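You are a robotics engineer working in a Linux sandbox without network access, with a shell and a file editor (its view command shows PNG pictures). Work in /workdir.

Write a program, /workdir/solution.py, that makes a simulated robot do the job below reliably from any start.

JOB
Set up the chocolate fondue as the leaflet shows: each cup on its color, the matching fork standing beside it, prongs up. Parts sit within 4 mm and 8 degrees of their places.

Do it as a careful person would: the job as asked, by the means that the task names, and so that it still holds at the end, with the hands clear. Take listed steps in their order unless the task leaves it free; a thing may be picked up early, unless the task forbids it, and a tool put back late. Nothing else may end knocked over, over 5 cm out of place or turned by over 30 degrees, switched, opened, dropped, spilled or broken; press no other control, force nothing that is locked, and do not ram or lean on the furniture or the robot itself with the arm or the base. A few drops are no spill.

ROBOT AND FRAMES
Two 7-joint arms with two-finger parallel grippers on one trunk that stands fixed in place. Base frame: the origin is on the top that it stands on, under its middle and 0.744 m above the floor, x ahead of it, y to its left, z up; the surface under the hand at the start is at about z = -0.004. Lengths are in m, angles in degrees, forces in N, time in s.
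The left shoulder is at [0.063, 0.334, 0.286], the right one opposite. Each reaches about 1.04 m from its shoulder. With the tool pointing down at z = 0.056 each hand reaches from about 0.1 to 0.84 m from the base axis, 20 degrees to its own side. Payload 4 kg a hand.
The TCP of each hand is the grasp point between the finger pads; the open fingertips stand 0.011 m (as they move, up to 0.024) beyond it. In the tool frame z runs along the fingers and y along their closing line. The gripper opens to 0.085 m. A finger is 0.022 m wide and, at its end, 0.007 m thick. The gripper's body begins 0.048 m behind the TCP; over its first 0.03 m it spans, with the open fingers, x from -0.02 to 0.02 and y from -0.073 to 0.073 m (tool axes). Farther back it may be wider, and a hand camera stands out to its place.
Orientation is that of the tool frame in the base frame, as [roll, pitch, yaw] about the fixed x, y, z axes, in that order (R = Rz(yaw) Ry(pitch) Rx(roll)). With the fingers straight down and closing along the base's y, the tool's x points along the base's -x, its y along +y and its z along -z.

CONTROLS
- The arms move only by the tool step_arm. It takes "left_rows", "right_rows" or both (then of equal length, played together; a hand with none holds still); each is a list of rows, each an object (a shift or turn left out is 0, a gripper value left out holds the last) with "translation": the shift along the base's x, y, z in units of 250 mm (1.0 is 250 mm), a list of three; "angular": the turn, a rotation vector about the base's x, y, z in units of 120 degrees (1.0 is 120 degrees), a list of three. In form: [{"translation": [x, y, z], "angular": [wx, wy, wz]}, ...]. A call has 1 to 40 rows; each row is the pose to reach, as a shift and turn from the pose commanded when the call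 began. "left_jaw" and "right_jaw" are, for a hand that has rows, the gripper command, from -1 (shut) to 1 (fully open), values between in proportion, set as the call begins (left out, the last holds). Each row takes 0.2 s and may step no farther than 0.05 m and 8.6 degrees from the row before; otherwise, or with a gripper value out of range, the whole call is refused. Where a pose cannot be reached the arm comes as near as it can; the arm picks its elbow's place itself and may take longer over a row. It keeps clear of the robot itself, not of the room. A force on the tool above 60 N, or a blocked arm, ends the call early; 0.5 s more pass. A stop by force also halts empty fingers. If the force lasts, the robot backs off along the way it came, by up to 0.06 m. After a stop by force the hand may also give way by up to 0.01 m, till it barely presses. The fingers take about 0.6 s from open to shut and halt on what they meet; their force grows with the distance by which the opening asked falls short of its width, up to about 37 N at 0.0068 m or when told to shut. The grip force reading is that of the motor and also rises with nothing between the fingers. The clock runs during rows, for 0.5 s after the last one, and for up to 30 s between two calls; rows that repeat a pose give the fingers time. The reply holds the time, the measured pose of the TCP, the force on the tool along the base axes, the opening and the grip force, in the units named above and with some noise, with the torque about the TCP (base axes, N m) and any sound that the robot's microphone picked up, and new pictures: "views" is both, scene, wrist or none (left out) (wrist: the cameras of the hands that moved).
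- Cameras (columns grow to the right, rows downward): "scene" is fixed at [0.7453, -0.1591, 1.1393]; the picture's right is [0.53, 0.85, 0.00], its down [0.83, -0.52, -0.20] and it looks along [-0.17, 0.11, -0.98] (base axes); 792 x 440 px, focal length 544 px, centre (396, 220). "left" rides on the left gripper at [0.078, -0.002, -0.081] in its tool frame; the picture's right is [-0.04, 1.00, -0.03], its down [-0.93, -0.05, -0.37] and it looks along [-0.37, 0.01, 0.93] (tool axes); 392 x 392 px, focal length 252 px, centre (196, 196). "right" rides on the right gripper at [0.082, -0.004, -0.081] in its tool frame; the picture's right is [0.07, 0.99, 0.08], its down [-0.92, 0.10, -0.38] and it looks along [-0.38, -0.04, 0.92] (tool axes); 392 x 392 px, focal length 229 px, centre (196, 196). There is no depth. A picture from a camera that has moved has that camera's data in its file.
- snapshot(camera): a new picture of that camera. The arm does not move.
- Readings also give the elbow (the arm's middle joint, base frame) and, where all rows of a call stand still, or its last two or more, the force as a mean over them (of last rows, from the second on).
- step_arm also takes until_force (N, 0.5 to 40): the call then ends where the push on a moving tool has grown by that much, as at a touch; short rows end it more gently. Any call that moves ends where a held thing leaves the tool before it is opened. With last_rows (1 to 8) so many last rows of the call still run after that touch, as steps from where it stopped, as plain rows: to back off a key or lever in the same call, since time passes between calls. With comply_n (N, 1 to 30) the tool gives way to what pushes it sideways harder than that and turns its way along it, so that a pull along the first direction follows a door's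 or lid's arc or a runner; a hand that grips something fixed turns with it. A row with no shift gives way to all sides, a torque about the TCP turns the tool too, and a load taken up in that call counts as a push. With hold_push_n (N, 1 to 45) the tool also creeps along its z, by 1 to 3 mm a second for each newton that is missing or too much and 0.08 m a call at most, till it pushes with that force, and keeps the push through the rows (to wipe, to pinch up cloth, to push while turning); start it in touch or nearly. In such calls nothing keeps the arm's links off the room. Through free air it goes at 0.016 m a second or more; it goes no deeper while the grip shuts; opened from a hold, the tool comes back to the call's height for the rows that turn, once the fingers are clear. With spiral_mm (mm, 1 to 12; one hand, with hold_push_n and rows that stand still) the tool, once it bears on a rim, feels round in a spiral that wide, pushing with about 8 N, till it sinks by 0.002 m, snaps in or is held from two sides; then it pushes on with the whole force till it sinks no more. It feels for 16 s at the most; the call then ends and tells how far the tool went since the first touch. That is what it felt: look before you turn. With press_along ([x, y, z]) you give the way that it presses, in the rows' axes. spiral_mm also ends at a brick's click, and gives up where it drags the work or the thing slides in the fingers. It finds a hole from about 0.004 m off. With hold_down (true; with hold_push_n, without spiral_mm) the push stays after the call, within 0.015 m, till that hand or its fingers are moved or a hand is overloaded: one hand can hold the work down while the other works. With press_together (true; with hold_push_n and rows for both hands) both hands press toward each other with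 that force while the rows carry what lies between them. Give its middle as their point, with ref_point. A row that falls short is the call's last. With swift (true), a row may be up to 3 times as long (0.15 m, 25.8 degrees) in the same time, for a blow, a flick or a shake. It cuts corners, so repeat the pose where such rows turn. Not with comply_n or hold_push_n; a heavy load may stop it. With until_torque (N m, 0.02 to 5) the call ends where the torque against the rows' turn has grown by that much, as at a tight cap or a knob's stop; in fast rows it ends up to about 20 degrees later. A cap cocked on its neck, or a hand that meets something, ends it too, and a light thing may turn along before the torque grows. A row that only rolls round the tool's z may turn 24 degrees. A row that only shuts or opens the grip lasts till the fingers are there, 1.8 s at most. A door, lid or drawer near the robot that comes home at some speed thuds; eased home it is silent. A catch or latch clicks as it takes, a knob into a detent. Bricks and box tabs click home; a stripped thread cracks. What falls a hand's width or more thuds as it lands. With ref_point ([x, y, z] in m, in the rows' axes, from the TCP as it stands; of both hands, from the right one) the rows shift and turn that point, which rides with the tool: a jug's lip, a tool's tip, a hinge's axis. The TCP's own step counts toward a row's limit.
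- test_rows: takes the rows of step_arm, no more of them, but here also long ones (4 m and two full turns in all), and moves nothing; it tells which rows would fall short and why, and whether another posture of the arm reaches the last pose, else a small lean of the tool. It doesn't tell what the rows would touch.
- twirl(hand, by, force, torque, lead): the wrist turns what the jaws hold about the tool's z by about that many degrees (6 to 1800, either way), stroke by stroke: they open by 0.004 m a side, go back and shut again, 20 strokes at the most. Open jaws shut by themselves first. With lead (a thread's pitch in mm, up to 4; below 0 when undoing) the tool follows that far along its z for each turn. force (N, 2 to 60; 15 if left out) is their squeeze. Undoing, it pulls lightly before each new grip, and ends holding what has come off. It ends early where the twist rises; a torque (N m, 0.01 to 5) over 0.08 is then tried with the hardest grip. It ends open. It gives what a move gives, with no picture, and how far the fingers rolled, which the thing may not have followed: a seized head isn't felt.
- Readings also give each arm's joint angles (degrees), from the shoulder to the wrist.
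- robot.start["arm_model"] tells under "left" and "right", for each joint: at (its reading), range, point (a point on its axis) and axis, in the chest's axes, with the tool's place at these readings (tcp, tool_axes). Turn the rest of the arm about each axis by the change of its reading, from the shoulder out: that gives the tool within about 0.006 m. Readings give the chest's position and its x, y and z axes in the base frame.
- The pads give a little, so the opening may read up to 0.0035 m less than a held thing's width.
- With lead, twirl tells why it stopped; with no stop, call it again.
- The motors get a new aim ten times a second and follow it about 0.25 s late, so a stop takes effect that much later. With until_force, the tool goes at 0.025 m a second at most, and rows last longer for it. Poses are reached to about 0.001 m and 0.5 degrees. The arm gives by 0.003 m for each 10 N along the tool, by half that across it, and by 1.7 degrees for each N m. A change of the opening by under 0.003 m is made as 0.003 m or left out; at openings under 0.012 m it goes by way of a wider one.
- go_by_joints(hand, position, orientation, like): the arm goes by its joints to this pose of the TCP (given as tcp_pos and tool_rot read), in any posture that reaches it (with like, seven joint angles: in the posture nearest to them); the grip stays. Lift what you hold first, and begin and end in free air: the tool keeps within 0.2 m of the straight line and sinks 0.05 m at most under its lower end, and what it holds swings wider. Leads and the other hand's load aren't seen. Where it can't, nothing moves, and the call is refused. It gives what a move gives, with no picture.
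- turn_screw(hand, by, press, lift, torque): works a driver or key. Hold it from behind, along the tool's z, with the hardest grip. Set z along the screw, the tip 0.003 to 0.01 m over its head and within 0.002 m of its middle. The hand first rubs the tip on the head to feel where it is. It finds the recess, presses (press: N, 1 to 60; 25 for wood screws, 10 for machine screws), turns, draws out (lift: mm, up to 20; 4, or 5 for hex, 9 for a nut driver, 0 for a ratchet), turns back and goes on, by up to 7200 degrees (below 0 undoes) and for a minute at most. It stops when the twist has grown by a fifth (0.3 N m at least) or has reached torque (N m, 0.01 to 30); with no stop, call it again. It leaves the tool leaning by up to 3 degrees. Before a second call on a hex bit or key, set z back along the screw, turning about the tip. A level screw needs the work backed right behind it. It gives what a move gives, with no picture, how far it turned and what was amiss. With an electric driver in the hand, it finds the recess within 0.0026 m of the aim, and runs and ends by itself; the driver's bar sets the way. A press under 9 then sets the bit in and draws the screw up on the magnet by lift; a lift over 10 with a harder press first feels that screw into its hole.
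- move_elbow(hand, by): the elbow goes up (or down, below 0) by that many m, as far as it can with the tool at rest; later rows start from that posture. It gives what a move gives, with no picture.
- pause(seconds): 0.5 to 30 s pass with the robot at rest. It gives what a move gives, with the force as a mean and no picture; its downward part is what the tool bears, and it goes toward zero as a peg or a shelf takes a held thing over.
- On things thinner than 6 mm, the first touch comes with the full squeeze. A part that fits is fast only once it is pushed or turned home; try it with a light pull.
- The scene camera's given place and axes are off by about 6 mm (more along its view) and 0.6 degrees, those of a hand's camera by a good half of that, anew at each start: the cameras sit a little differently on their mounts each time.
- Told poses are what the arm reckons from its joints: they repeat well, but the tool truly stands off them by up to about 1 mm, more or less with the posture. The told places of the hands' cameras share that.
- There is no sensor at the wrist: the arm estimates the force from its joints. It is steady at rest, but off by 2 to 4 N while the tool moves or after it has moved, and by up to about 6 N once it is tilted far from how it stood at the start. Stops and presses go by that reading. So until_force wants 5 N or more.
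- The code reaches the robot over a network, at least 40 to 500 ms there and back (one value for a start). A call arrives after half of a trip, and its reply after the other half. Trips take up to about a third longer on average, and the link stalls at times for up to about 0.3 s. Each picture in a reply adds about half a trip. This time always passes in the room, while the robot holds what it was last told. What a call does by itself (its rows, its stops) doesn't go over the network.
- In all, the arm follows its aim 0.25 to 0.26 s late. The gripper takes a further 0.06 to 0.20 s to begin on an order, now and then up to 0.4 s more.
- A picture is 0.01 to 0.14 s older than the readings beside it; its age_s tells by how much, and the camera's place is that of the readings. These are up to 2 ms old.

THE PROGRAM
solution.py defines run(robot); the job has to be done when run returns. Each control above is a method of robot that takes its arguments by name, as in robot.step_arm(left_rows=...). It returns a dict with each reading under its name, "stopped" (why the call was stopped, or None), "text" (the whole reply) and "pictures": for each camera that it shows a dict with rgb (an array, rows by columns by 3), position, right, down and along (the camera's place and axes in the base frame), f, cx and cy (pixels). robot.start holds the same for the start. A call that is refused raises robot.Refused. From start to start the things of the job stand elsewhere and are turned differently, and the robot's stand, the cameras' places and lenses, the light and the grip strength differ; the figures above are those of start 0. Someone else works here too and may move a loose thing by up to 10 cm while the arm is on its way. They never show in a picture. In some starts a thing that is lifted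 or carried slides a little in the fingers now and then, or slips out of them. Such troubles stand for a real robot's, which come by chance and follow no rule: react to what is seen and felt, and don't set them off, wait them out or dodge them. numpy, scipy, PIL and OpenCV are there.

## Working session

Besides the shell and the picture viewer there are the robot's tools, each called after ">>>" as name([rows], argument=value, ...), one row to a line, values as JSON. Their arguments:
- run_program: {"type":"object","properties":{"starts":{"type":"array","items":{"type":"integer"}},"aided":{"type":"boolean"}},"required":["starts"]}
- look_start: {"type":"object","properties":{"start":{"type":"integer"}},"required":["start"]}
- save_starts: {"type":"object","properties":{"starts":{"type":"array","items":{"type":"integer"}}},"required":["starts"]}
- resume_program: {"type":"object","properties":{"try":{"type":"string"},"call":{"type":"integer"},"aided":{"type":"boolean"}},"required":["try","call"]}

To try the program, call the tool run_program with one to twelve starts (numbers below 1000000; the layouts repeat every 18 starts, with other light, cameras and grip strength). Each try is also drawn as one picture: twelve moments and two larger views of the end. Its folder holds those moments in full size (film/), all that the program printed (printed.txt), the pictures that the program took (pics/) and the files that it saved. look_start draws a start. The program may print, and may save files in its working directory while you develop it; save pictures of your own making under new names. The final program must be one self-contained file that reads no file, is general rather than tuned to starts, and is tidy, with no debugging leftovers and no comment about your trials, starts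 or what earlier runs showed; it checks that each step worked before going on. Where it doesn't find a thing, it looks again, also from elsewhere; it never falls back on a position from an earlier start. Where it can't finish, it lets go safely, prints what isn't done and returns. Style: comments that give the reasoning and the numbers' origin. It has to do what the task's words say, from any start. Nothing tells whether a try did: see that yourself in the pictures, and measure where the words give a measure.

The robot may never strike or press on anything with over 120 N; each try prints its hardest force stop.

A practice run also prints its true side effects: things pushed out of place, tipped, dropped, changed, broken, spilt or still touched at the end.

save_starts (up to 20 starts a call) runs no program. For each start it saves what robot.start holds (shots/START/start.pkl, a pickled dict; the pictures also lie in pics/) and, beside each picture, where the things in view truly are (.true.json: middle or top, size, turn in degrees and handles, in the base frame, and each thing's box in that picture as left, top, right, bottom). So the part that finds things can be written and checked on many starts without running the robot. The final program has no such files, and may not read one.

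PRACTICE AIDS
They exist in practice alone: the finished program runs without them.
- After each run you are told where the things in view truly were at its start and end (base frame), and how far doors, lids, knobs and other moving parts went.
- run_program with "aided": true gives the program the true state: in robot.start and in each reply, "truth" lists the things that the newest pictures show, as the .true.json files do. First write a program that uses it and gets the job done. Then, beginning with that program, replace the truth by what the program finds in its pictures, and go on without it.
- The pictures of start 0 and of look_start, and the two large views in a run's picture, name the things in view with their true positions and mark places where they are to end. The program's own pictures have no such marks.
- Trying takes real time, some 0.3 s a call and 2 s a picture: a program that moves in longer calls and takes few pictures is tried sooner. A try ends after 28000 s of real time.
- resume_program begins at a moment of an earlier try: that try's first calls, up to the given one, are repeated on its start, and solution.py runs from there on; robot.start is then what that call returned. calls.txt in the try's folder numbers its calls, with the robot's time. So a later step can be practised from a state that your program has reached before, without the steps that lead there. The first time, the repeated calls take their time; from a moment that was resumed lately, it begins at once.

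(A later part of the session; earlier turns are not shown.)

```bash
cd /workdir && cat dev/p9_scene.py dev/pa_plan.py
```

```text
# ---------------------------------------------------------------- what stands where

class Part(Thing):
    """A thing with a seat on the board, into which it sinks by so much and with so much play (mm)."""

    def __init__(self, kind, seat, sink, play):
        super().__init__(kind, None)
        self.sort = kind.name.split()[-1]
        # A fork's prongs spread along its own y, and on the leaflet along the board.
        self.seat = Pose(np.multiply(seat, kind.size), turn(Z, 90 * (self.sort == "fork")))
        self.sink, self.play = sink * kind.size, play * MM
        # Tilt and height at the start: on a tray 4 mm thick, and the rest on 8 mm strips too.
        self.as_delivered = {"fork": (90, 4), "rest": (0, 12)}.get(self.sort, (0, 4))
        self.seated = self.aligned = False
        self.origin = None  # where it was first picked up
        self.failed = []  # tool poses at which taking it went wrong


class Scene:
    """Keeps the poses of all things on the table, as the two hand cameras find them."""

    AREA = np.array([(0.15, -0.68), (0.85, 0.68)])  # all that the hands can reach
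    SURE = 0.33  # a true fit has about half of its outline on edges or more

    def __init__(self, arms):
        self.arms, self.kinds = arms, catalogue(0.965 * MM)
        self.table = Thing(self.kinds["table"], Pose())
        self.board, self.parts, self.trays, self.blocks = None, [], [], []
        self.pillars = [Thing(self.kinds["pillar"], Pose(arm.chain.shoulder * (1, 1, 0))) for arm in arms]
        # Until the leaflet is found, keep off one anywhere between the arms.
        self.leaflets = [Thing(self.kinds["leaflet"], Pose((0.36, y, 0))) for y in (-0.1, 0.1)]

    def things(self, without=None):
        things = [self.table, self.board] + self.pillars + self.leaflets + self.trays + self.blocks + self.parts
        return [thing for thing in things if thing and thing.pose and thing is not without]

    def travel(self, arm, goal, things=None, drop=0.0):
        """Only one arm is out at a time, so they can't meet."""
        things = things or self.things()
        for other in self.arms:
            if other is not arm and norm(other.pose.p - other.home.p) > 0.02:
                other.travel(other.home, things)
        arm.travel(goal, things, drop)

    # ---- looking

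    def look_at(self, arm, point, distance, spin=0, tilt=-12):
        """Take a picture from as near to this standpoint as the arm comes. Returns one view or none.

        Spin 0 has the camera on the far side. The part of its picture that the fingers leave free
        looks 12 degrees inward, so tilt -12 looks straight down."""
        # Things may not be where they are thought to be, so keep over the tallest of them.
        tops = [part.pose(part.kind.skin)[:, 2].max() for part in self.parts if part.pose]
        things = self.things() + [Thing(self.table.kind, Pose(max(tops, default=0.09) * Z))]
        changes = np.array(list(itertools.product(
            range(-60, 61, 20), range(-24, 25, 8), (-0.06, -0.03, 0, 0.05, 0.1, 0.15))))
        R = np.array([tool_rotation(arm.bearing(point) + 180 + spin + s, tilt + t) for s, t, _ in changes])
        sight = arm.camera + np.outer(distance + changes[:, 2], turn(Y, -12) @ Z)
        p = point - np.einsum("nij,nj->ni", R, sight)
        q, cost = arm.chain.easiest(p, R)
        cost += np.abs(changes) @ (1 / 30, 1 / 12, 1 / 0.05)
        cost[arm.clearance(q, p, R, things, arm.opening, arm.load).min(1) < 0.02] = np.inf
        best = cost.argmin()
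        if np.isinf(cost[best]):
            return []
        self.travel(arm, Pose(p[best], R[best]), things)
        return [arm.picture()]

    def look_around(self, point, distance=0.28, arm=None):
        """Pictures of one place from three sides."""
        arm = arm or min(self.arms, key=lambda arm: norm(arm.chain.shoulder - point))
        if arm.load is None:
            arm.set_opening(arm.FULL_OPENING)
        return [view for spin, tilt in ((-80, 8), (0, -20), (80, 8))
                for view in self.look_at(arm, point, distance, spin, tilt)]

    def look_over_half(self, arm, spin=0):
        """Overlapping pictures of the half of the table on this arm's side."""
        side = np.sign(arm.chain.shoulder[1])
        arm.set_opening(arm.FULL_OPENING)
        return [view for x, y in ((0.42, 0.46), (0.6, 0.46), (0.6, 0.25), (0.42, 0.25), (0.52, 0.02))
                for view in self.look_at(arm, np.array([x, side * y, 0]), 0.34, spin)]

    # ---- finding

    def survey(self, spin):
        """Find the board, calibrate the cameras on it, and then find everything else."""
        size, views = self.kinds["board"].size, []
        for arm in self.arms:
            views += self.look_over_half(arm, spin)
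            board, colours, merit = locate_board(views, self.AREA, dict.fromkeys(COLOURS, 0.012), size)
            if merit < 0.3:
                raise Trouble("the board is not to be seen")
            # Turns and tilts tell the camera's errors from the board's pose.
            for turned, tilt in ((-110, -12), (-70, 15), (0, -35), (70, 15), (110, -12)):
                views += self.look_at(arm, board.p, 0.27, turned, tilt)
            views += self.look_at(arm, np.array([0.34, 0, 0.03]), 0.38, -arm.bearing(board.p), 15)
        board, size, share = calibrate(self.arms, views, board.shifted(0.018 * Z), size)
        if share < 0.6:
            raise Trouble("the board's holes are not to be seen")

        kinds = self.kinds = catalogue(size)
        self.board, self.table.pose = Thing(kinds["board"], board), Pose((board.p[2] - 24 * size) * Z)
        self.parts = (  # in the leaflet's order
            [Part(kinds[f"{c} cup"], well - 6 * Z, 6, 2) for c, well in zip(colours, WELLS)]
            + [Part(kinds["holder"], -6 * Z, 6, 1), Part(kinds["tea light"], 3 * Z, 8, 1.3)]
            + [Part(kinds["post"], hole - 16 * Z, 16, 1.2) for hole in POST_HOLES]
            + [Part(kinds["rest"], 58 * Z, 10, 1.8), Part(kinds["pot"], 58 * Z, 8, 2)]
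            + [Part(kinds[f"{c} fork"], hole - 18 * Z, 18, 1.2) for c, hole in zip(colours, FORK_HOLES)])
        self.find_leaflet(views)
        self.take_stock(views)

    def find_leaflet(self, views):
        """It stands between the arms and faces away from them, give or take 45 degrees."""
        kind, attitude = self.kinds["leaflet"], Pose(self.table.pose.p, turn(Z, -45))
        for _, pose in find(kind, attitude, views, [(0.2, -0.2), (0.4, 0.2)], [self.table], 8)[:1]:
            pose, share = fit(kind.features, pose, best_views(views, pose.p), (2, 40, 0, 0, 0, 0.5), pose)
            if share > 0.45:
                self.leaflets = [Thing(kind, pose)]

    def take_stock(self, views):
        """Find the parts that are not yet seated, the two trays and the block that holds the posts."""
        loose = [part for part in self.parts if not part.seated]
        for part in loose:
            part.pose = None
        self.trays, self.blocks = [], []
        # The small plain parts come last, when the places of the others are ruled out.
        plain = [part for part in loose if part.sort in ("holder", "light", "post")]
        for parts in ([part for part in loose if part not in plain], plain):
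            self.find_parts(parts, views)
        for area in ([(0.3, -0.6), (0.7, -0.15)], [(0.3, 0.15), (0.7, 0.6)]):
            share, found = find_tray(views, area, self.table)
            self.trays += [found] * (share > self.SURE)
        block = self.kinds["block"]
        for share, pose in find(block, self.table.pose.shifted(4 * block.size * Z), views,
                                [(0.3, 0.15), (0.7, 0.6)], [self.table], 3)[:1]:
            self.blocks += [Thing(block, pose)] * (share > 0.45)
        for part in loose:
            if part.pose:
                self.set_on_floor(part, views, 7 * MM)

    def find_parts(self, parts, views):
        """Give each part a place of its own, so that all of them together fit the pictures best."""
        found = [(kind, share, pose) for kind, part in {part.kind: part for part in parts}.items()
                 for share, pose in find(kind, self.attitude(kind, *part.as_delivered), views, self.AREA,
                                         self.things(), 8 if part.sort == "post" else 4)
                 if share > self.SURE]
        centres = np.array([pose(kind.middle) for kind, _, pose in found])
        merit, poses = np.zeros((len(parts), len(found))), {}
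        for (kind, share, pose), centre in zip(found, centres):
            place = np.argmax(norm(centres - centre) < 0.011)
            for k, part in enumerate(parts):
                if part.kind is kind and share > merit[k, place]:
                    merit[k, place], poses[k, place] = share, pose
        for k, place in zip(*linear_sum_assignment(-merit)):
            parts[k].pose = poses.get((k, place))

    def floor(self, point):
        """The height of the board, tray or table under this point."""
        for thing, level in [(self.board, 24)] + [(tray, 4) for tray in self.trays]:
            if np.all(np.abs(thing.pose.inverse()(point)[:2]) < thing.kind.solids[0].half[:2] + 0.012):
                return self.table.pose.p[2] + level * self.board.kind.size
        return self.table.pose.p[2]

    def set_on_floor(self, part, views, doubt):
        """The floor's height is better known than a fitted one. The rest starts on strips 8 mm high."""
        over = part.pose(part.kind.solids[0].points)[:, 2].min() - self.floor(part.centre)
        if part.sort == "rest" and over > 4 * MM:
            over -= 8 * part.kind.size
        if abs(over) < doubt:
            part.pose = part.pose.shifted(-over * Z)
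            part.pose = self.refit(part, views, (2, 2, 0, 0, 0, 2))[0]

    def attitude(self, kind, tilt, level):
        """Tilted so, with its middle over the base's origin and its lowest point level mm over the table."""
        R = turn(Y, tilt)
        lowest = np.min(kind.solids[0].points @ R[2])
        return Pose((-R[0] @ kind.middle, 0, self.table.pose.p[2] + level * kind.size - lowest), R)

    def search(self, part, views):
        """Find a part that may have fallen: first roughly in these pictures, then from close by."""
        kind, part.pose = part.kind, None
        others = [thing for thing in self.things() if thing not in self.blocks]
        alike = [other for other in self.parts if other.pose and other.kind.look == kind.look]
        alike += self.pillars + self.leaflets * (len(self.leaflets) == 1)

        def sweep(views, area, tilts, levels, count):
            found = [one for tilt, level in itertools.product(tilts, levels)
                     for one in find(kind, self.attitude(kind, tilt, level), views, area, others, count)]
            return [pose for _, pose in sorted(found, key=lambda one: -one[0])]

        # It may lie on the table or a tray, on the board, on the cups or in the pot.
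        rough = sweep([view.without(alike) for view in views], self.AREA, (0, 90), (2, 24, 54, 88), 3)
        places = [pose(kind.middle) for pose in rough]
        places = [p for k, p in enumerate(places) if all(norm(p - q) > 0.04 for q in places[:k])]
        for place in places[:4]:
            close = [view.without(alike) for view in self.look_around(place, 0.24)]
            levels = [level for level in range(2, 130, 11) if level * MM < place[2] + 0.04]
            tilts = range(0, 91 if part.sort == "fork" else 181, 15)
            fits = []
            for part.pose in sweep(close, place[:2] + [[-0.04], [0.04]], tilts, levels[-6:], 1)[:12]:
                for spread in ((3, 3, 5, 6, 6, 3), (1, 1, 1, 1.5, 1.5, 1)):
                    part.pose, share = self.refit(part, close, spread)
                fits.append((share, part.pose))
            share, pose = max(fits, key=lambda one: one[0], default=(0, None))
            part.pose = pose if share > 0.5 else None
            if part.pose:
                return self.set_on_floor(part, close, 3 * MM)

    def look_again(self, wanted, spin):
        """Something is not where it was, and it may have shoved other things: find them all anew."""
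        views = [view for arm in self.arms for view in self.look_over_half(arm, spin)]
        self.find_board(views)
        self.take_stock(views)
        if wanted and not wanted.seated:
            self.search(wanted, views)

    def refit(self, part, views, spread):
        """Fit a part near its pose, leaving out what other parts hide. Returns pose and share."""
        kind, pivot = part.kind, Pose(part.centre)
        others = [other for other in self.parts if other is not part and other.pose]
        covers = [view.uncovered(others, part.centre) for view in views]
        pose, share = fit(kind.features, part.pose, views, spread, pivot, covers)
        if kind.pointer:
            pose = fit(kind.features + kind.pointer, pose, views, spread, pivot, covers)[0]
        return pose, share

    def fit_board(self, pose, views, spread, by_cups=False):
        """Fit the board by its open holes, leaving out what the parts on it and in the hand hide."""
        seated = [part for part in self.parts if part.seated]
        features = [feature for feature in hole_features(self.board.kind.size)
                    if all(norm(feature[0].mean(0)[:2] - part.seat.p[:2]) > MM for part in seated)]
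        cups = [part for part in seated if part.sort == "cup" and by_cups and len(features) < 5]
        features += [((self.board.pose.inverse() @ cup.pose)(points), look)
                     for cup in cups for points, look in cup.kind.features]
        hiding = [Thing(part.kind, pose @ part.seat) for part in seated if part not in cups]
        return fit(features, pose, views, spread, pose, [view.uncovered(hiding + view.load) for view in views])

    def sight_board(self, view):
        """The board's pose as this hand sees it, which takes out the arm's own error. None if it moved."""
        board = self.board.pose
        pose, share = self.fit_board(board, [view], (1, 1, 0.5, 0, 0, 0.2))
        if share > self.SURE:
            return pose if norm(pose.p - board.p) < 2 * MM else None
        # With the holes out of sight, the parts on it at least show whether it is still there.
        features = [(part.pose(part.kind.solids[0].points), part.kind.look)
                    for part in self.parts if part.seated and part.sort in ("cup", "rest")]
        share = fit(features, Pose(), [view], (1, 1, 1, 0, 0, 0.2), board, [view.uncovered(view.load)])[1]
        return board if share > 0.25 else None

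    def find_board(self, views):
        """Find the board anew; what is seated on it has gone along with it."""
        old, size = self.board.pose, self.board.kind.size
        heights = {cup.kind.look: old.p[2] + (20 if cup.seated else -6) * size for cup in self.parts[:6]}
        found = []
        for pose in (old, locate_board(views, self.AREA, heights, size)[0].shifted(old.p[2] * Z)):
            for spread in ((6, 6, 0, 0, 0, 2), (1, 1, 0, 0, 0, 0.3)):
                pose, share = self.fit_board(pose, best_views(views, pose.p), spread, by_cups=True)
            found.append((share, pose))
        share, pose = max(found, key=lambda one: one[0])
        if share < self.SURE:
            raise Trouble("the board is not to be found")
        for thing in [self.board] + [part for part in self.parts if part.seated]:
            thing.pose = pose @ old.inverse() @ thing.pose


# ---------------------------------------------------------------- choosing how to take a part

HOVER = 0.06  # the hand stops this far over a part or seat to look at it

Grasp = collections.namedtuple("Grasp", "tool width opening cost")  # tool: in the part's frame
Plan = collections.namedtuple("Plan", "cost arm grasp")


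def grasps(part):
    """The ways to hold a part, leaving out those that its symmetry repeats."""
    size = part.kind.size

    def grasp(contact, depth, width, spin, tilt, spare, cost):
        """The fingertips reach depth beyond the contact; they come in with spare more than width."""
        R = tool_rotation(spin, tilt)
        tcp = np.multiply(contact, size) + (depth * size - fingertip(width * size)) * R[:, 2]
        return Grasp(Pose(tcp, R), width * size, width * size + spare * MM, cost + 12 / spare)

    def rod(heights):
        """For a lying rod, a corner of each fingertip comes to 0.7 mm over the floor."""
        return [grasp(height * Z, (5.2 - 11.5 * np.cos(np.radians(tilt))) / np.sin(np.radians(tilt)),
                      11.8, 0, sense * tilt, spare, (90 - tilt) / 40 + abs(height - heights[0]) / 8)
                for height in heights[:3 if part.origin else 1]
                for tilt in (40, 45, 50, 56, 62, 70, 80, 90) for sense in (1, -1) for spare in (14, 8, 4)]

    def from_above(height, depth, width, tilts):
        tilts = tilts if upright(part.pose) else (0, 12, 24, 36, 48, 60)
        return [grasp(height * Z, depth, width, 0, tilt, spare, abs(tilt) / 10)
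                for tilt in {*tilts, *np.negative(tilts)} for spare in (16, 7)]

    if part.sort == "cup":
        options = from_above(35, 16, 51, (0, 12, 24))
    elif part.sort == "holder":  # the fingertips stay over the 6 mm that sink into the board
        options = from_above(12, 4.3, 45.5, (0, 6))
    elif part.sort == "light":
        options = from_above(12, 2.5, 36.5, (0, 6))
    elif part.sort == "post":
        options = from_above(62, 8, 11.8, (0, 10, 20)) if part.pose.axis[2] > 0.7 else rod((52, 60, 40))
    elif part.sort == "rest":  # by one of its sides, with a finger in the big hole
        options = [grasp((0, 46.5, 4), 3.2, 21, spin, 0, spare, 0)
                   for spin in (0, 180) for spare in (16, 8)]
    elif part.sort == "pot":  # by its wall, since it would swing down on its handle
        options = [grasp(turn(Z, around) @ (0, 51, 48), 12, 6, around + flip, tilt, 20, abs(tilt) / 6)
                   for around in range(-135, 136, 15) for flip in (0, 180) for tilt in (0, -12, 12)]
    else:
        options = rod((64, 74, 46))
    return sorted(options, key=lambda option: option.cost)


def upright(pose):
    return pose.axis[2] > 0.98


def equivalents(kind, pose):
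    """The turns about its axis after which a thing is the same.

    Of those of a round thing that leans, the two that make its y, the closing line, level."""
    spins = range(0, 360, 360 if kind.name == "pot" else kind.period or 15)
    if len(spins) > 4 and abs(pose.axis[2]) < 0.7:
        spins = heading(pose.R[2]) + np.array([0, 180])
    return [Pose(R=turn(Z, spin)) for spin in spins]


def rate(arm, tools, opening, things):
    """The cost of coming down to each tool pose: strain of the arm plus nearness to things."""
    p, R = stacked(tools)
    q, cost = arm.chain.easiest(p + HOVER * Z, R, HOVER)
    ok = np.isfinite(cost) & (R[:, 2, 2] < 0.05)
    cost[~ok] = np.inf
    if ok.any():
        gap = np.min([arm.clearance(q[ok], p[ok] + lift * Z, R[ok], things, opening)
                      for lift in (0, 0.012, 0.03, HOVER)], 0)
        gap[:, -1] -= arm.ROOM  # to the other arm
        # The fingers' balls are a little oversize, so a slight overlap is only costly.
        cost[ok] += np.where(gap > -3 * MM, 4 * np.exp(-np.maximum(gap, -0.01) / (4 * MM)), np.inf).sum(1)
    return cost


def placings(arm, part, grasp, goal, things):
    """The tool poses that bring a part so held to the goal, and their costs."""
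    turns = equivalents(part.kind, goal)
    tools = [goal @ turned @ grasp.tool for turned in turns]
    cost = rate(arm, tools, grasp.opening, things)
    if part.sort == "fork":  # its prongs will have to be twisted into line afterwards
        cost += [(wrap(heading(turned.R[:, 0]), 180) / 50) ** 2 for turned in turns]
    return tools, cost


def plan(arms, part, start, goal, things):
    """The best arm and grasp to bring a part from one pose to another, or None."""
    best = Plan(np.inf, None, None)
    for arm, grasp in itertools.product(arms, grasps(part)):
        own_gap = part.kind.distance(grasp.tool(arm.balls[:, :3])) - arm.balls[:, 3]
        if grasp.cost > best.cost or own_gap.min() < 0:
            continue
        holds = [turned @ grasp.tool for turned in equivalents(part.kind, start)]
        tools = [start @ hold for hold in holds]
        cost = grasp.cost + rate(arm, tools, grasp.opening, things)
        for failed in part.failed:
            cost += [4 * (norm(t.p - failed.p) < 0.01 and norm(rotvec(t.R @ failed.R.T)) < 20) for t in tools]
        if cost.min() < best.cost:
            total = cost.min() + placings(arm, part, grasp, goal, things)[1].min()
            if total < best.cost:
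                best = Plan(total, arm, grasp._replace(tool=holds[cost.argmin()]))
    return best if best.arm else None
```

```bash
cd /workdir && cat dev/pb_job.py dev/z_log.py
```

```text
# ---------------------------------------------------------------- moving one part

class Transfer:
    """One part's way in one hand, from where it is to its seat or to another place."""

    def __init__(self, scene, part, chosen):
        self.scene, self.part, self.arm, self.grasp = scene, part, chosen.arm, chosen.grasp
        # The full grip would crush the tea light's foil cup; 2 mm of squeeze give about half of it.
        self.squeezed = self.grasp.width - 2 * MM if part.sort == "light" else 0

    def holding(self):
        opening, width = self.arm.opening, self.grasp.width
        return opening > self.squeezed + 0.6 * MM and abs(opening - width) < 2 * MM + 0.2 * width

    def take(self):
        scene, part, arm, grasp = self.scene, self.part, self.arm, self.grasp
        arm.set_opening(grasp.opening)
        scene.travel(arm, (part.pose @ grasp.tool).shifted(HOVER * Z), drop=HOVER)
        pose, share = scene.refit(part, [arm.picture()], (1.2, 1.2, 0.3, 0, 0, 1.5))
        if share < 0.3:
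            raise Trouble("it is no longer where it was")
        part.pose, tool = pose, pose @ grasp.tool
        arm.move(tool.shifted(0.034 * Z))
        blocked = arm.feel(tool) > 2.5 * MM
        if not blocked:
            arm.set_opening(self.squeezed)
        if blocked or not self.holding():
            part.failed.append(tool)
            self.let_go()
            raise Trouble("the fingers met something" if blocked else "the fingers did not close on it")
        # Closing has centred it between the fingers; otherwise it is where the picture showed it.
        off = tool.inverse()(arm.pose.p) * (1, 0, 1)
        arm.load = Thing(part.kind, grasp.tool.inverse().shifted(-off))
        part.origin, part.pose, part.aligned = part.origin or pose, None, False
        arm.move(tool.shifted(0.03 * Z), step=0.015)

    def check_grip(self, view):
        """Find the part between the fingers, where it may have slid or swung along their pads."""
        arm, kind = self.arm, self.part.kind
        if not self.holding():
            raise Trouble("it has slipped out")
        firm = (1, 2, 1, 2.5, 1, 1) if kind.name == "pot" else (0.4, 0.2, 0.4, 0.1, 0.3, 0.1)
        (pose, share), (slid, slid_share) = (
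            fit(kind.features + kind.pointer, arm.pose @ arm.load.pose, [view], spread, arm.pose)
            for spread in (firm, np.maximum(firm, (5, 0, 5, 0, 6, 0))))
        arm.load.pose = arm.pose.inverse() @ (slid if slid_share > share + 0.3 else pose)

    def hover_over(self, goal):
        """Bring the part, as it now sits in the hand, over the goal. Returns the tool's pose there."""
        arm = self.arm
        grasp = self.grasp._replace(tool=arm.load.pose.inverse())
        tools, cost = placings(arm, self.part, grasp, goal, self.scene.things())
        there = np.array([norm(tool.p + HOVER * Z - arm.pose.p) < 0.02
                          and norm(rotvec(tool.R @ arm.pose.R.T)) < 8 for tool in tools])
        best = np.argmin(cost - 3 * there)
        if np.isinf(cost[best]):
            raise Trouble("held like this it can't be put there")
        if not there[best]:
            self.scene.travel(arm, tools[best].shifted(HOVER * Z), drop=HOVER)
        return tools[best]

    def aim_at_seat(self):
        """Hover over the seat and look at part and board. Returns the tool pose that seats it."""
        scene = self.scene
        for _ in range(2):
            self.hover_over(scene.board.pose @ self.part.seat)
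            view = self.arm.picture()
            self.check_grip(view)
            board = scene.sight_board(view)
            if board:
                break
            scene.find_board(scene.look_around(scene.board.pose.p, arm=self.arm))
        return self.hover_over((board or scene.board.pose) @ self.part.seat)

    def insert(self):
        """Lower the part into its seat. Where it lands on the edge, aim anew and try all round."""
        part, arm = self.part, self.arm
        above, beyond = (part.sink + 4 * MM) * Z, 4 * MM
        for ring in range(3):
            tool = self.aim_at_seat()
            for offset in np.vstack([np.zeros(3), circle(ring * part.play, 0, 6 * ring)]):
                arm.move(tool.shifted(offset + above), step=0.02)
                short = arm.feel(tool.shifted(offset - beyond * Z)) - beyond
                if 2 * MM < short < part.sink - 3 * MM:
                    # It has entered but binds. The arm has given way toward the hole: go on from there.
                    short = arm.feel(Pose(np.append(arm.pose.p[:2], tool.p[2] - beyond), tool.R)) - beyond
                if -3 * MM < short < max(part.sink / 2, 3 * MM):
                    return self.let_go()
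                arm.move(tool.shifted(offset + above))
            arm.move(tool.shifted(HOVER * Z))
        raise Trouble("it does not go in")

    def set_down(self, place):
        self.hover_over(place)
        self.check_grip(self.arm.picture())
        tool = self.hover_over(place)
        self.arm.move(tool.shifted(0.02 * Z))
        self.arm.feel(tool.shifted(-6 * MM * Z))
        self.let_go()

    def let_go(self):
        arm = self.arm
        if arm.load and self.holding():
            self.part.pose = arm.pose @ arm.load.pose
        arm.load = None
        arm.set_opening(self.grasp.opening)
        arm.move(arm.aim.shifted(0.015 * Z - 0.045 * arm.aim.axis), step=0.02)

    def give_up(self):
        """Get the hand empty: put the part back where it came from, or else straight down."""
        if self.arm.load and self.holding():
            try:
                self.set_down(self.part.origin)
            except Trouble:
                for _ in range(6):
                    if not self.holding() or self.arm.feel(self.arm.aim.shifted(-0.07 * Z)) > 3 * MM:
                        break
        if self.arm.load:
            self.let_go()


# ---------------------------------------------------------------- the job

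def stopover(scene, part, goal, limit):
    """A place to lay the part down and take it anew, if that costs less than the limit."""
    things, best = scene.things(without=part), (limit, None, None)
    places = [part.pose] + [other.origin for other in scene.parts if other.sort == part.sort and other.origin]
    for place, spin in itertools.product(places, (180, 0, 90, 270)):
        place = spun(place, spin, place(part.kind.height / 2 * Z))
        if gaps(things, place(part.kind.skin)[None] + 4 * MM * Z).min() > 2 * MM:
            onward = plan(scene.arms, part, place, goal, things)
            there = onward and onward.cost < best[0] and plan(scene.arms, part, part.pose, place, things)
            if there and there.cost + onward.cost < best[0]:
                best = there.cost + onward.cost, there, place
    return best[1:]


def misplacement(scene, part, pose):
    """How far a part is from its seat, as a share of the 4 mm and 8 degrees that are allowed."""
    off = (scene.board.pose @ part.seat).inverse() @ pose
    period = 360 if part.sort == "pot" else part.kind.period
    turned = abs(wrap(heading(off.R[:, 0]), period)) if period else 0
    return max(norm(off(part.kind.middle) - part.kind.middle) / (4 * MM), angle_between(off.axis, Z) / 8,
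               turned / 8)


def inspect(scene, part, views):
    """Note whether a part is on its seat. If these pictures leave a doubt, look from close by."""
    for close in (False, True):
        views = scene.look_around(part.centre, 0.2) if close else views
        pose, share = scene.refit(part, views, (1.5, 1.5, 1, 1, 1, 1.5))
        part.seated = share > 0.3 and misplacement(scene, part, pose) < 0.75  # the fit errs by 1 mm
        if part.seated or close:
            part.pose = pose if share > 0.3 else None
            return part.seated


def review(scene):
    """Check all seated parts that are in sight; the others are under the one that they carry."""
    on_board = [part for part in scene.parts if part.seated]
    sorts = {part.sort for part in on_board}
    covered_by = {"holder": "light", "light": "rest", "post": "rest", "rest": "pot"}
    views = scene.look_around(scene.board.pose.p, 0.34)
    scene.find_board(views)
    return all([inspect(scene, part, views) for part in on_board if covered_by.get(part.sort) not in sorts])


def roll_clear(scene, part):
    """A fallen part has come to rest against something: roll it off, shut fingertips on its back."""
    things, radius = scene.things(without=part), part.kind.solids[0].radii.max()
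    options = [(np.inf,) * 4]
    for arm, sense, spin, along in itertools.product(scene.arms, (1, -1), (0, 180), (0, -0.02, 0.02)):
        way = sense * unit(np.cross(Z, part.pose.axis))
        if gaps(things, part.pose(part.kind.skin)[None] + 0.012 * way + 4 * MM * Z).min() > 0:
            # The fingertips are 22 mm wide; this puts 4 mm of that on the near side of its back.
            tip = part.centre + along * part.pose.axis + radius * Z + 7 * MM * way
            tool = Pose(tip + fingertip(0) * Z, tool_rotation(heading(way) + spin))
            options.append((rate(arm, [tool], 0, things)[0] + 100 * abs(along), arm, tool, way))
    cost, arm, tool, way = min(options, key=lambda option: option[0])
    if np.isfinite(cost):
        arm.set_opening(0)
        scene.travel(arm, tool.shifted(HOVER * Z), drop=HOVER)
        for stroke in (0.007, 0.014):  # it rolls half as far as the fingers go
            arm.move(tool.shifted(8 * MM * Z))
            arm.feel(tool.shifted(-5 * MM * Z))
            arm.move(arm.aim.shifted(stroke * way - MM * Z), step=MM)
            arm.move(arm.aim.shifted(8 * MM * Z), step=2 * MM)
        arm.move(tool.shifted(HOVER * Z))


def move_part(scene, part):
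    """One go at a part: onto its seat or, where no grasp suits both ends, to a stopover."""
    if part.pose is None:
        raise Trouble("it is not to be found")
    goal = scene.board.pose @ part.seat
    chosen, place = plan(scene.arms, part, part.pose, goal, scene.things(without=part)), None
    if chosen is None or chosen.cost > 11:
        first_leg, place = stopover(scene, part, goal, chosen.cost if chosen else np.inf)
        chosen = first_leg or chosen
    if abs(part.pose.axis[2]) < 0.3 and (chosen is None or len(part.failed) > 1):
        roll_clear(scene, part)
        part.failed.clear()
        raise Trouble("there was no room for the fingers")
    if chosen is None:
        raise Trouble("no hand can take it")
    transfer = Transfer(scene, part, chosen)
    try:
        transfer.take()
        if place:
            return transfer.set_down(place)
        transfer.insert()
    except Trouble:
        transfer.give_up()
        raise
    part.pose.p[2] = goal.p[2]
    if not inspect(scene, part, [chosen.arm.picture()]):
        raise Trouble("it does not sit right")


def align_prongs(scene, fork):
    """Pinch the fork's flat head from above and twist it into line with the board."""
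    goal, things = scene.board.pose @ fork.seat, scene.things(without=fork)
    off = heading(goal.R.T @ fork.pose.R[:, 0])
    # The pads square up a head that is within some 40 degrees of them. Otherwise they halt on its
    # edges, 8 mm apart, and it stands crosswise to what was thought.
    for guess in (off, off + 90, off + 45, off - 45):
        options = []
        for arm, spin, tilt in itertools.product(scene.arms, (90, 270), range(-45, 46, 15)):
            R = tool_rotation(spin, tilt)
            grasp = Grasp(Pose(178 * fork.kind.size * Z - 0.018 * R[:, 2], R), 0, 0.024, abs(tilt) / 15)
            way = [goal @ Pose(R=turn(Z, t)) @ grasp.tool for t in np.linspace(wrap(guess, 180), 0, 13)]
            options.append((grasp.cost + rate(arm, way, grasp.opening, things).max(), arm, way))
        cost, arm, way = min(options, key=lambda option: option[0])
        if np.isinf(cost):
            continue
        arm.set_opening(grasp.opening)
        scene.travel(arm, way[0].shifted(HOVER * Z), drop=HOVER)
        if scene.refit(fork, [arm.picture()], (1.5, 1.5, 1, 1, 1, 0))[1] < 0.15:
            raise Trouble("it is no longer where it was")
        arm.move(way[0].shifted(0.024 * Z))
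        if arm.feel(way[0]) < 3 * MM:
            arm.set_opening(0)
        flat = MM < arm.opening < 3 * MM
        if flat:
            arm.move(*way[1:])
        arm.set_opening(grasp.opening)
        arm.move(arm.aim.shifted(0.045 * Z))
        if flat:
            fork.pose, fork.aligned = goal, True
            return
    raise Trouble("its prongs could not be turned")


def open_steps(scene):
    """What is still to do, in the leaflet's order, as (action, part)."""
    # The hand comes to a fork's hole from the side, so the middle holes go first, then the far ones.
    forks = sorted(scene.parts[-6:], key=lambda fork: (
        abs(fork.seat.p[1]) > MM, -norm(scene.board.pose(fork.seat.p) - scene.arms[1].chain.shoulder)))
    return ([(move_part, part) for part in scene.parts[:-6] + forks if not part.seated]
            + [(align_prongs, fork) for fork in forks if fork.seated and not fork.aligned])


def set_up(scene):
    """Work off the steps. After a setback, look at everything anew, each time from another side."""
    spins, setbacks, stale = (0, 0, 40, -40, 20, -20, 60), 0, False
    for _ in range(80):  # the job has 27 steps if all goes well
        action, part = next(iter(open_steps(scene)), (None, None))
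        try:
            if not scene.parts:
                scene.survey(spins[setbacks])
            elif stale:
                scene.look_again(part, spins[setbacks])
                review(scene)
            elif action:
                action(scene, part)
                setbacks = 0 if part.seated else setbacks
            elif review(scene):
                return
            stale = False
        except Trouble as trouble:
            print(f"{part.kind.name if part else 'board'}: {trouble}")
            setbacks, stale = setbacks + 1, True
            if setbacks == len(spins):
                return


def run(robot):
    arms = [Arm(robot, side) for side in ("left", "right")]
    scene = Scene(arms)
    try:
        for arm in arms:
            arm.move(arm.aim.shifted(max(0.36 - arm.aim.p[2], 0) * Z))  # over the leaflet's top
            arm.go_by_joints(arm.home, arm.posture(arm.home))
        set_up(scene)
        for arm in arms:
            arm.travel(arm.home, scene.things())
    except Trouble as trouble:
        print(f"An arm could not move clear: {trouble}")
    undone = [part.kind.name + "'s prongs" * (action is align_prongs) for action, part in open_steps(scene)]
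    if undone or not scene.parts:
        print("Not done:", ", ".join(undone) or "everything, since the board was not found")
    else:
        print("The fondue is set up.")


# ================= development logging only
import pickle as _pk, sys as _sys, traceback as _tb, time as _tm
_L=[]; _REC=[]; _S=dict(n=0,truth=[],known={},clock=0)
def _log(*a): _L.append(f"{_S['n']:4d} {_S['clock']:5.0f} "+' '.join(str(x) for x in a))
_print=print
def print(*a): _log('PRINT',*a); _print(_S['n'],*a)
class _R:
    def __init__(s,r): s._r=r; s.start=r.start; s.Refused=r.Refused; s.note('start',{},r.start)
    def note(s,name,k,rep):
        d={a:b for a,b in rep.items() if a not in('pictures','text')}; d['pictures']={c:{a:b for a,b in p.items() if a!='rgb'} for c,p in rep.get('pictures',{}).items()}
        _REC.append((name,k,d)); _S['clock']=rep.get('clock',_S['clock'])
        if rep.get('heard'): _log('HEARD',rep['heard'])
        if rep.get('stopped') and 'until_force' not in k: _log('STOPPED',name,rep['stopped'])
        if rep.get('truth') and rep.get('pictures'):
            _S['truth']=rep['truth']
    def __getattr__(s,name):
        def f(**k):
            _S['n']+=1
            try: rep=getattr(s._r,name)(**k)
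            except s.Refused as e: _REC.append((name,k,str(e))); _log('REFUSED',name,e); raise
            last=next(r[2] for r in _REC[::-1] if 'clock' in r[2] and 'left_tcp_pos' in r[2]); cpu=_tm.process_time()-_S.get('t',0); _S['t']=_tm.process_time()
            if name=='go_by_joints' and _REC[-1][0]!='snapshot':
                j=k['hand']+'_joint angles'; dq=np.abs(np.subtract(rep[j],last[j])).max(); dt=rep['clock']-last['clock']-cpu; off=np.abs(np.subtract(rep[j],k['like'])).max()
                if dt>2+dq/20 or off>15: _log('SLOW',f'dq{dq:.0f} dt{dt:.1f} off{off:.0f}')
            s.note(name,k,rep); return rep
        return f
def _true(kind,pose):
    nm=kind.name.split(); tt=[x for x in _S['truth'] if nm[0] in x['name'].split() and nm[-1]==x['name'].split()[-1]]
    if not tt or pose is None: return ''
    c=pose((0,-25*kind.size*(kind.name=='pot'),-12*kind.size if kind.name=='board' else kind.height/2)); t=min(tt,key=lambda x:norm(c-x['centre']))
    return f"err{((c-t['centre'])*1000).round(1)} tilt {angle_between(pose.axis,Z):.0f}/{t['tilt']} yaw {heading(pose.R[:,0]):.0f}/{t['yaw']:.0f}"
_fit=fit
def fit(features,pose,views,spread,pivot,covers=()):
    p,s=_fit(features,pose,views,spread,pivot,covers)
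    f=_sys._getframe(1); names=[]
    while f and len(names)<4: names.append(f.f_code.co_name); f=f.f_back
    if not {'find','calibrate','find_tray','search','set_on_floor'}&set(names):
        d=pivot.inverse()@p@pose.inverse()@pivot
        _log('  fit',[n for n in names if n[0]!='<' and n not in('refit','g')][0],f'{s:.2f} v{len(views)}',(d.p*1000).round(1),rotvec(d.R).round(1))
    return p,s
def _wrap(owner,name,after=None,before=None):
    old=owner[name] if isinstance(owner,dict) else getattr(owner,name)
    def g(*a,**k):
        if before: before(*a)
        r=old(*a,**k)
        if after: after(r,*a)
        return r
    owner.__setitem__(name,g) if isinstance(owner,dict) else setattr(owner,name,g)
_G=globals()
_wrap(_G,'find',lambda r,kind,*a:_sys._getframe(2).f_code.co_name=='sweep' or _log('  find',kind.name,[round(x[0],2) for x in r[:6 if kind.name=='post' else 3]],r[0][1](kind.middle).round(3) if r else ''))
_wrap(_G,'find_tray',lambda r,*a:_log('  tray',round(r[0],2),r[1] and r[1].kind.solids[0].half,r[1] and r[1].pose.p.round(3)))
_wrap(_G,'calibrate',lambda r,*a:_log('calibrate',r[0].p.round(4),round(heading(r[0].R[:,0]),1),round(r[1]*1000,4),round(r[2],2)))
_wrap(Scene,'refit',lambda r,s,part,*a:_log('   ',part.kind.name,_true(part.kind,r[0])) if _S['truth'] and _sys._getframe(2).f_code.co_name!='search' else 0)
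_wrap(Scene,'search',lambda r,s,p,v:_log('SEARCHED',p.kind.name,p.pose and p.centre.round(3),_true(p.kind,p.pose)),lambda s,p,v:_log('SEARCH',p.kind.name))
_wrap(_G,'roll_clear',before=lambda *a:_log('ROLL'))
_wrap(Scene,'find_board',before=lambda *a:_log('FIND_BOARD'))
_wrap(Transfer,'take',lambda r,s:_log('  took',s.arm.opening),lambda s:_log('TAKE',s.part.kind.name,s.arm.side,s.part.centre.round(3),'tilt',round(angle_between((s.part.pose@s.grasp.tool).axis,-Z))))
_wrap(Transfer,'check_grip',lambda r,s,v:_log('    grip',s.arm.opening,_true(s.part.kind,s.arm.pose@s.arm.load.pose)))
_wrap(Transfer,'set_down',before=lambda s,p:_log('SET_DOWN',p.p.round(3)))
_wrap(Arm,'feel',lambda r,s,p:_log('  feel left',round(r*1000,1),((s.pose.p-p.p)[:2]*1000).round(1)))
_wrap(_G,'inspect',lambda r,sc,part,v:_log('  inspect',part.kind.name,part.seated,part.pose and round(misplacement(sc,part,part.pose),2)))
_wrap(_G,'align_prongs',lambda r,sc,f:_log('  aligned',r),lambda sc,f:_log('ALIGN',f.kind.name))
_wrap(Arm,'set_opening',lambda r,s,o:_log('  shut',s.opening,_REC[-1][2][s.side+'_grip_force']) if s.opening>o+.0005 or o==0 else 0)
_ST={}
def _state(sc,arm,goal,*a):
    P=lambda p:p and (p.p.copy(),p.R.copy())
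    _ST[_S['n']]=dict(size=sc.kinds['board'].size,fx=[(f.kind.name,f.kind.solids[0].half[:2],*P(f.pose)) for f in sc.things() if not isinstance(f,Part)],
        parts=[(p.kind.name,P(p.pose),p.seat.p,p.sink,p.play,p.seated,P(p.origin)) for p in sc.parts],side=arm.side,goal=P(goal),
        arms=[(P(a.aim),a.joints,a.opening,a.load and (a.load.kind.name,P(a.load.pose)),a.mount_error,a.offset) for a in sc.arms])
_wrap(Scene,'travel',before=_state)
_run=run
def run(robot):
    np.set_printoptions(suppress=True); t=_tm.process_time()
    try: _run(_R(robot))
    except Exception: _log(_tb.format_exc()); _print(_tb.format_exc()[-900:])
    finally:
        _print('calls',_S['n'],'clock',_S['clock'],'cpu',round(_tm.process_time()-t))
        if not _S.get('replay'): open('log.txt','w').write('\n'.join(_L)+'\n'); _pk.dump(_REC,open('rec.pkl','wb')); _pk.dump(_ST,open('states.pkl','wb'))
```

```bash
cd /workdir && python3 dev/calls.py 016_49 440-460; python3 dev/calls.py 016_48 412-430;  python3 dev/calls.py 016_48 480-496; cat dev/st.py; cat dev/calls.py; sed -n '/^ 44[0-9]/,/^ 460/p' runs/016_start49/log.txt | head -40
```

```text
440 r 862s r1 jaw-0.41 > [ 0.395 -0.323  0.021] [-18  39 -27 127  45  24  32] F [2 1 2] o25.3 
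441 r 864s r3 > [ 0.395 -0.323  0.081] [-27  32 -38 124  35  35  41] F [1 0 0] o25.3 
442 r 866s r1 jaw-0.41 > [ 0.395 -0.323  0.08 ] [-27  32 -38 124  35  35  41] F [0 0 0] o25.3 
443 r 869s like[-33  36 -20 124  -8  44  12] to[ 0.307 -0.327  0.066] > [ 0.306 -0.327  0.066] [-33  36 -20 124  -7  44  12] F [2 0 2] o25.3 
444 r 873s like[-39  41   0 123 -52  53 -18] to[ 0.39  -0.342  0.081] > [ 0.39  -0.342  0.08 ] [-39  41   0 123 -52  53 -18] F [1 0 2] o25.3 
445 snap right
446 r 874s r1 > [ 0.391 -0.342  0.054] [-39  45  -1 123 -54  50 -14] F [3 1 2] o25.3 
447 r 878s r17 feel > [ 0.391 -0.342  0.021] [-40  51  -2 122 -57  47 -10] F [2 1 2] o25.3 
448 r 880s r1 jaw-1.00 > [ 0.391 -0.342  0.021] [-40  51  -2 122 -57  47 -10] F [2 1 2] o11.3 
449 r 881s r2 > [ 0.391 -0.342  0.051] [-39  46  -1 123 -54  50 -14] F [ 2 -2  0] o11.3 
450 r 884s like[-37  17   3 116 -42  75 -40] to[ 0.385 -0.338  0.255] > [ 0.386 -0.338  0.255] [-37  17   3 116 -42  75 -40] F [ 1 -1  0] o11.3 
451 r 888s like[ 18  14   6 122 -59  29   5] to[ 0.477 -0.114  0.215] > [ 0.478 -0.114  0.215] [ 18  14   6 122 -60  29   6] F [ 0 -1  0] o11.3 
452 r like[ 72  11  10 128 -77 -18  51] to[0.369 0.069 0.254] REFUSED it found no way there; nothing moved
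453 r 895s r35 feel > [ 0.477 -0.114  0.162] [ 12  21   0 126 -79  23  28] F [3 2 0] o11.3 
454 r 896s r1 jaw-0.41 > [ 0.478 -0.114  0.162] [ 12  21   0 126 -80  23  28] F [3 2 0] o25.3 
455 r 898s r3 > [ 0.462 -0.136  0.214] [ 14  12   6 126 -61  30  10] F [1 1 0] o25.3 
456 l 899s r1 jaw1.00 > [0.37  0.54  0.335] [-33   9   2  92  -1  80  35] F [ 2 -1  0] o84.9 
457 r 900s like[ 15   6   8 122 -52  35   0] to[ 0.461 -0.137  0.261] > [ 0.461 -0.137  0.262] [ 14   6   7 122 -52  35   0] F [2 0 0] o25.3 
458 r 904s like[-34   9   0  91   0  80  34] to[ 0.37  -0.54   0.335] > [ 0.37  -0.54   0.335] [-31   9   5  92  -1  80  35] F [3 2 1] o25.3 
459 l 906s like[-21   8   0 110   0  59   1] to[0.394 0.455 0.249] > [0.394 0.455 0.249] [-22   8  -1 110   0  59   1] F [1 2 4] o84.9 
460 snap left
412 l 816s like[-24  38  -9  70 -10  89  -7] to[0.525 0.408 0.242] > [0.525 0.408 0.242] [-24  38  -9  70 -10  89  -6] F [-1  0  1] o25.2 
413 l 819s like[-34   9   0  91   0  80  34] to[0.37  0.54  0.336] > [0.369 0.54  0.335] [-35   9  -1  91   0  80  34] F [0 0 1] o25.2 
414 r 822s like[ -3  23  19 110  28  25  81] to[ 0.521 -0.581  0.202] > [ 0.521 -0.58   0.202] [ -4  22  18 111  29  26  80] F [0 2 1] o25.2 
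415 r 826s like[ 25  37  34 129  57 -29 127] to[ 0.556 -0.298  0.088] > [ 0.556 -0.297  0.089] [ 24  35  33 130  56 -28 128] F [ 1 -1  2] o25.2 
416 snap right
417 r 827s r1 > [ 0.558 -0.296  0.063] [ 25  40  34 130  51 -33 132] F [0 1 0] o25.2 
418 r 831s r18 feel > [ 0.558 -0.297  0.028] [ 26  47  35 130  45 -39 136] F [-1  0  1] o25.2 
419 r 833s r1 jaw-1.00 > [ 0.558 -0.297  0.028] [ 25  47  35 130  45 -39 136] F [0 0 1] o11.2 
420 r 834s r2 > [ 0.558 -0.298  0.058] [ 25  41  35 130  51 -34 132] F [ 1  1 -1] o11.2 
421 r 838s like[ 22   8  22 129  88  -5  99] to[ 0.553 -0.301  0.248] > [ 0.552 -0.302  0.248] [ 21   9  21 129  81  -5 106] F [-1  0 -1] o11.2 
422 r like[ 28  13  12 127  72 -11  58] to[ 0.539 -0.136  0.235] REFUSED it found no way there; nothing moved
423 r 840s like[ 25  37  34 129  57 -29 126] to[ 0.558 -0.297  0.088] > [ 0.558 -0.296  0.088] [ 24  35  32 129  57 -28 128] F [0 2 1] o11.2 
424 snap right
425 r 842s r2 > [ 0.558 -0.298  0.048] [ 26  44  36 130  49 -36 133] F [0 0 1] o11.2 
426 r 845s r14 feel > [ 0.558 -0.297  0.028] [ 26  47  36 130  46 -39 135] F [0 0 0] o11.2 
427 r 846s r1 jaw-0.40 > [ 0.558 -0.297  0.028] [ 26  47  36 130  46 -39 135] F [ 0  1 -1] o25.2 
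428 r 848s r3 > [ 0.532 -0.301  0.081] [ 26  36  37 134  52 -33 133] F [-1  2  1] o25.2 
429 l 849s r1 jaw1.00 > [0.37  0.54  0.336] [-35   9  -1  91   0  80  34] F [0 0 1] o85.1 
430 r 852s like[ 24   7  24 132  83  -5 104] to[ 0.53  -0.305  0.235] > [ 0.53  -0.305  0.236] [ 23   8  24 132  79  -6 108] F [ 0  2 -1] o25.2 
480 r 981s like[ -4  23  18 110  28  25  81] to[ 0.521 -0.58   0.201] > [ 0.521 -0.58   0.2  ] [ -5  22  16 111  30  25  80] F [0 2 0] o25.5 
481 r 985s like[ 25  37  34 129  56 -30 128] to[ 0.556 -0.297  0.088] > [ 0.556 -0.297  0.088] [ 25  35  34 130  56 -29 129] F [0 0 1] o25.5 
482 snap right
483 r 986s r1 > [ 0.558 -0.297  0.063] [ 25  40  35 130  51 -34 133] F [1 0 2] o25.5 
484 r 990s r18 feel > [ 0.558 -0.297  0.029] [ 26  47  36 131  45 -40 136] F [-1  1  2] o25.5 
485 r 992s r1 jaw-1.00 > [ 0.558 -0.297  0.029] [ 26  47  36 131  45 -40 136] F [-1  1  2] o11.2 
486 r 993s r2 > [ 0.557 -0.296  0.058] [ 25  42  35 131  50 -34 133] F [-2  1  1] o11.2 
487 r 997s like[ 21   8  20 129  85  -4 102] to[ 0.553 -0.301  0.248] > [ 0.553 -0.301  0.249] [ 24   9  23 129  77  -4 109] F [0 2 1] o11.2 
488 r like[ 27  13  12 127  71 -11  61] to[ 0.541 -0.142  0.235] REFUSED it found no way there; nothing moved
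489 r 999s like[ 26  36  34 129  55 -28 128] to[ 0.558 -0.296  0.089] > [ 0.558 -0.296  0.089] [ 25  35  33 130  55 -27 129] F [0 0 2] o11.2 
490 snap right
491 r 1002s r2 > [ 0.558 -0.296  0.048] [ 26  43  36 131  47 -35 135] F [0 1 3] o11.2 
492 r 1005s r14 feel > [ 0.558 -0.296  0.029] [ 27  47  36 131  44 -39 137] F [1 1 3] o11.2 
493 r 1007s r1 jaw-0.40 > [ 0.558 -0.297  0.029] [ 27  47  36 131  44 -39 137] F [0 1 3] o25.2 
494 r 1008s r3 > [ 0.532 -0.301  0.081] [ 27  36  36 135  50 -32 135] F [0 3 0] o25.2 
495 l 1009s r1 jaw1.00 > [0.37  0.54  0.336] [-31   9   4  92  -1  80  35] F [-1  0  1] o85.1 
496 r 1011s like[ 24   7  22 132  76  -2 110] to[ 0.529 -0.305  0.235] > [ 0.528 -0.305  0.235] [ 30   8  29 132  70  -4 116] F [ 0  0 -1] o25.2 
exec(open('dev/rec.py').read())
def state(run,n):
    """the scene as it was at the last travel begun at or before call n"""
    d='runs/'+run.replace('_','_start'); ST=pickle.load(open(d+'/states.pkl','rb')); s=ST[max(k for k in ST if k<=n)]
    r=Rec(run); sc=Scene(r.arms); size=s['size']; K=sc.kinds=catalogue(size); sc.leaflets=[]; sc.rec=r
    for nm,half,p,R in s['fx']:
        t=Thing(tray(half/MM) if nm=='tray' else K[nm],Pose(p,R))
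        if nm=='table': sc.table=t
        elif nm=='board': sc.board=t
        elif nm!='pillar': getattr(sc,nm+'s').append(t)
    for nm,pose,seat,sink,play,seated,origin in s['parts']:
        P=Part(K[nm],seat/size,sink/size,play/MM); P.pose=pose and Pose(*pose); P.seated=seated; P.origin=origin and Pose(*origin); sc.parts.append(P)
    for a,(aim,j,o,load,me,off) in zip(sc.arms,s['arms']):
        a.correct(me,off); a.pose=a.aim=Pose(*aim); a.joints=j; a.opening=o; a.load=load and Thing(K[load[0]],Pose(*load[1]))
    return sc,sc.arms[s['side']=='right'],Pose(*s['goal'])
import pickle,sys,numpy as np
np.set_printoptions(suppress=True,linewidth=200)
R=pickle.load(open('runs/'+sys.argv[1].replace('_','_start')+'/rec.pkl','rb'))
for rg in sys.argv[2:]:
  a,b=map(int,rg.split('-'))
  for n in range(a,min(b+1,len(R))):
    name,k,rep=R[n]; s=k.get('hand') or k.get('camera') or ('left' if 'left_rows' in k else 'right')
    if name=='snapshot': print(n,'snap',s); continue
    ex=f"like{np.round(k['like']).astype(int)} to{np.round(k['position'],3)}" if 'like' in k else f"r{len(k.get(s+'_rows',[]))}"+(' feel' if 'until_force' in k else '')+(f" jaw{k[s+'_jaw']:.2f}" if s+'_jaw' in k else '')
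    if isinstance(rep,str): print(n,s[0],ex,'REFUSED',rep[:60]); continue
    print(n,s[0],f"{rep['clock']:.0f}s",ex,'>',np.round(rep[s+'_tcp_pos'],3),np.round(rep[s+'_joint angles']).astype(int),'F',np.round(rep[s+'_contact_force']).astype(int),f"o{rep[s+'_opening']*1000:.1f}",(rep['stopped'] or '')[-70:] if 'until_force' not in k else '')
 441   864 TAKE green fork right [ 0.399 -0.303  0.001] tilt 45
 445   873   fit take 0.39 v1 [0.3 0.2 0. ] [ 0.  -0.   1.7]
 445   873   fit take 0.56 v1 [0.3 0.2 0. ] [ 0.  -0.  -1.2]
 445   873     green fork 
 447   878   feel left 0.4 [-0.2 -0.2]
 448   880   shut 0.0113 20.3
 449   881   took 0.0113
 452   888 REFUSED go_by_joints it found no way there; nothing moved
 452   888 SET_DOWN [ 0.476 -0.371  0.   ]
 453   895   feel left 16.9 [0.  0.2]
 455   898 PRINT green fork: it found no way there; nothing moved
 481   938 FIND_BOARD
 481   938   fit fit_board 0.68 v4 [0.2 0.2 0. ] [0. 0. 0.]
 481   938   fit fit_board 0.68 v4 [0. 0. 0.] [0. 0. 0.]
 481   938   fit fit_board 0.68 v4 [ -0.3 -12.3   0. ] [ 0.  0. -1.]
 481   938   fit fit_board 0.68 v4 [0. 0. 0.] [0. 0. 0.]
 481   938   find red fork [0.83, 0.64, 0.62] [ 0.428 -0.399 -0.   ]
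 481   938   find green fork [0.16, 0.13] [0.36  0.018 0.001]
 481   938   find tray [0.83, 0.41, 0.4] [ 0.427 -0.379 -0.002]
 481   938   tray 0.86 [0.146 0.112 0.   ] [ 0.427 -0.38  -0.009]
 481   938   find tray [0.49, 0.34, 0.33] [ 0.536  0.285 -0.003]
 481   938   tray 0.83 [0.145 0.108 0.   ] [ 0.537  0.282 -0.009]
 481   938   find block [0.75, 0.47, 0.23] [0.57  0.344 0.004]
 481   938     red fork err[ 0.2 -0.4 -0.7] tilt 90/90 yaw 167/-102
 481   938 SEARCH green fork
 491   978 SEARCHED green fork [ 0.487 -0.042  0.101] 
 502  1019 FIND_BOARD
 502  1019   fit fit_board 0.70 v3 [-0.2 -0.   0. ] [ 0.  0. -0.]
 502  1019   fit fit_board 0.70 v3 [-0. -0.  0.] [ 0.  0. -0.]
 502  1019   fit fit_board 0.67 v3 [-8.9  1.8  0. ] [0.  0.  3.4]
 502  1019   fit fit_board 0.70 v3 [0.1 0.1 0. ] [0.  0.  0.1]
 502  1019   fit inspect 0.70 v3 [-0.1 -0.1 -1. ] [-0.2  0.2 -0. ]
 502  1019     red cup err[-0.6 -0.6  0.4] tilt 1/0 yaw 1/-138
 502  1019   inspect red cup True 0.24
 502  1019   fit inspect 0.73 v3 [ 0.3 -0.1  0.9] [-0.7 -0.4  0.1]
 502  1019     orange cup err[ 0.  -0.2  2.1] tilt 0/0 yaw -15/80
 502  1019   inspect orange cup True 0.57
 502  1019   fit inspect 0.71 v3 [-0.4 -0.2  1. ] [-0.3 -0.4 -0.2]
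 502  1019     yellow cup err[-0.  -0.6  2.2] tilt 0/0 yaw 0/-108
 502  1019   inspect yellow cup True 0.6
```

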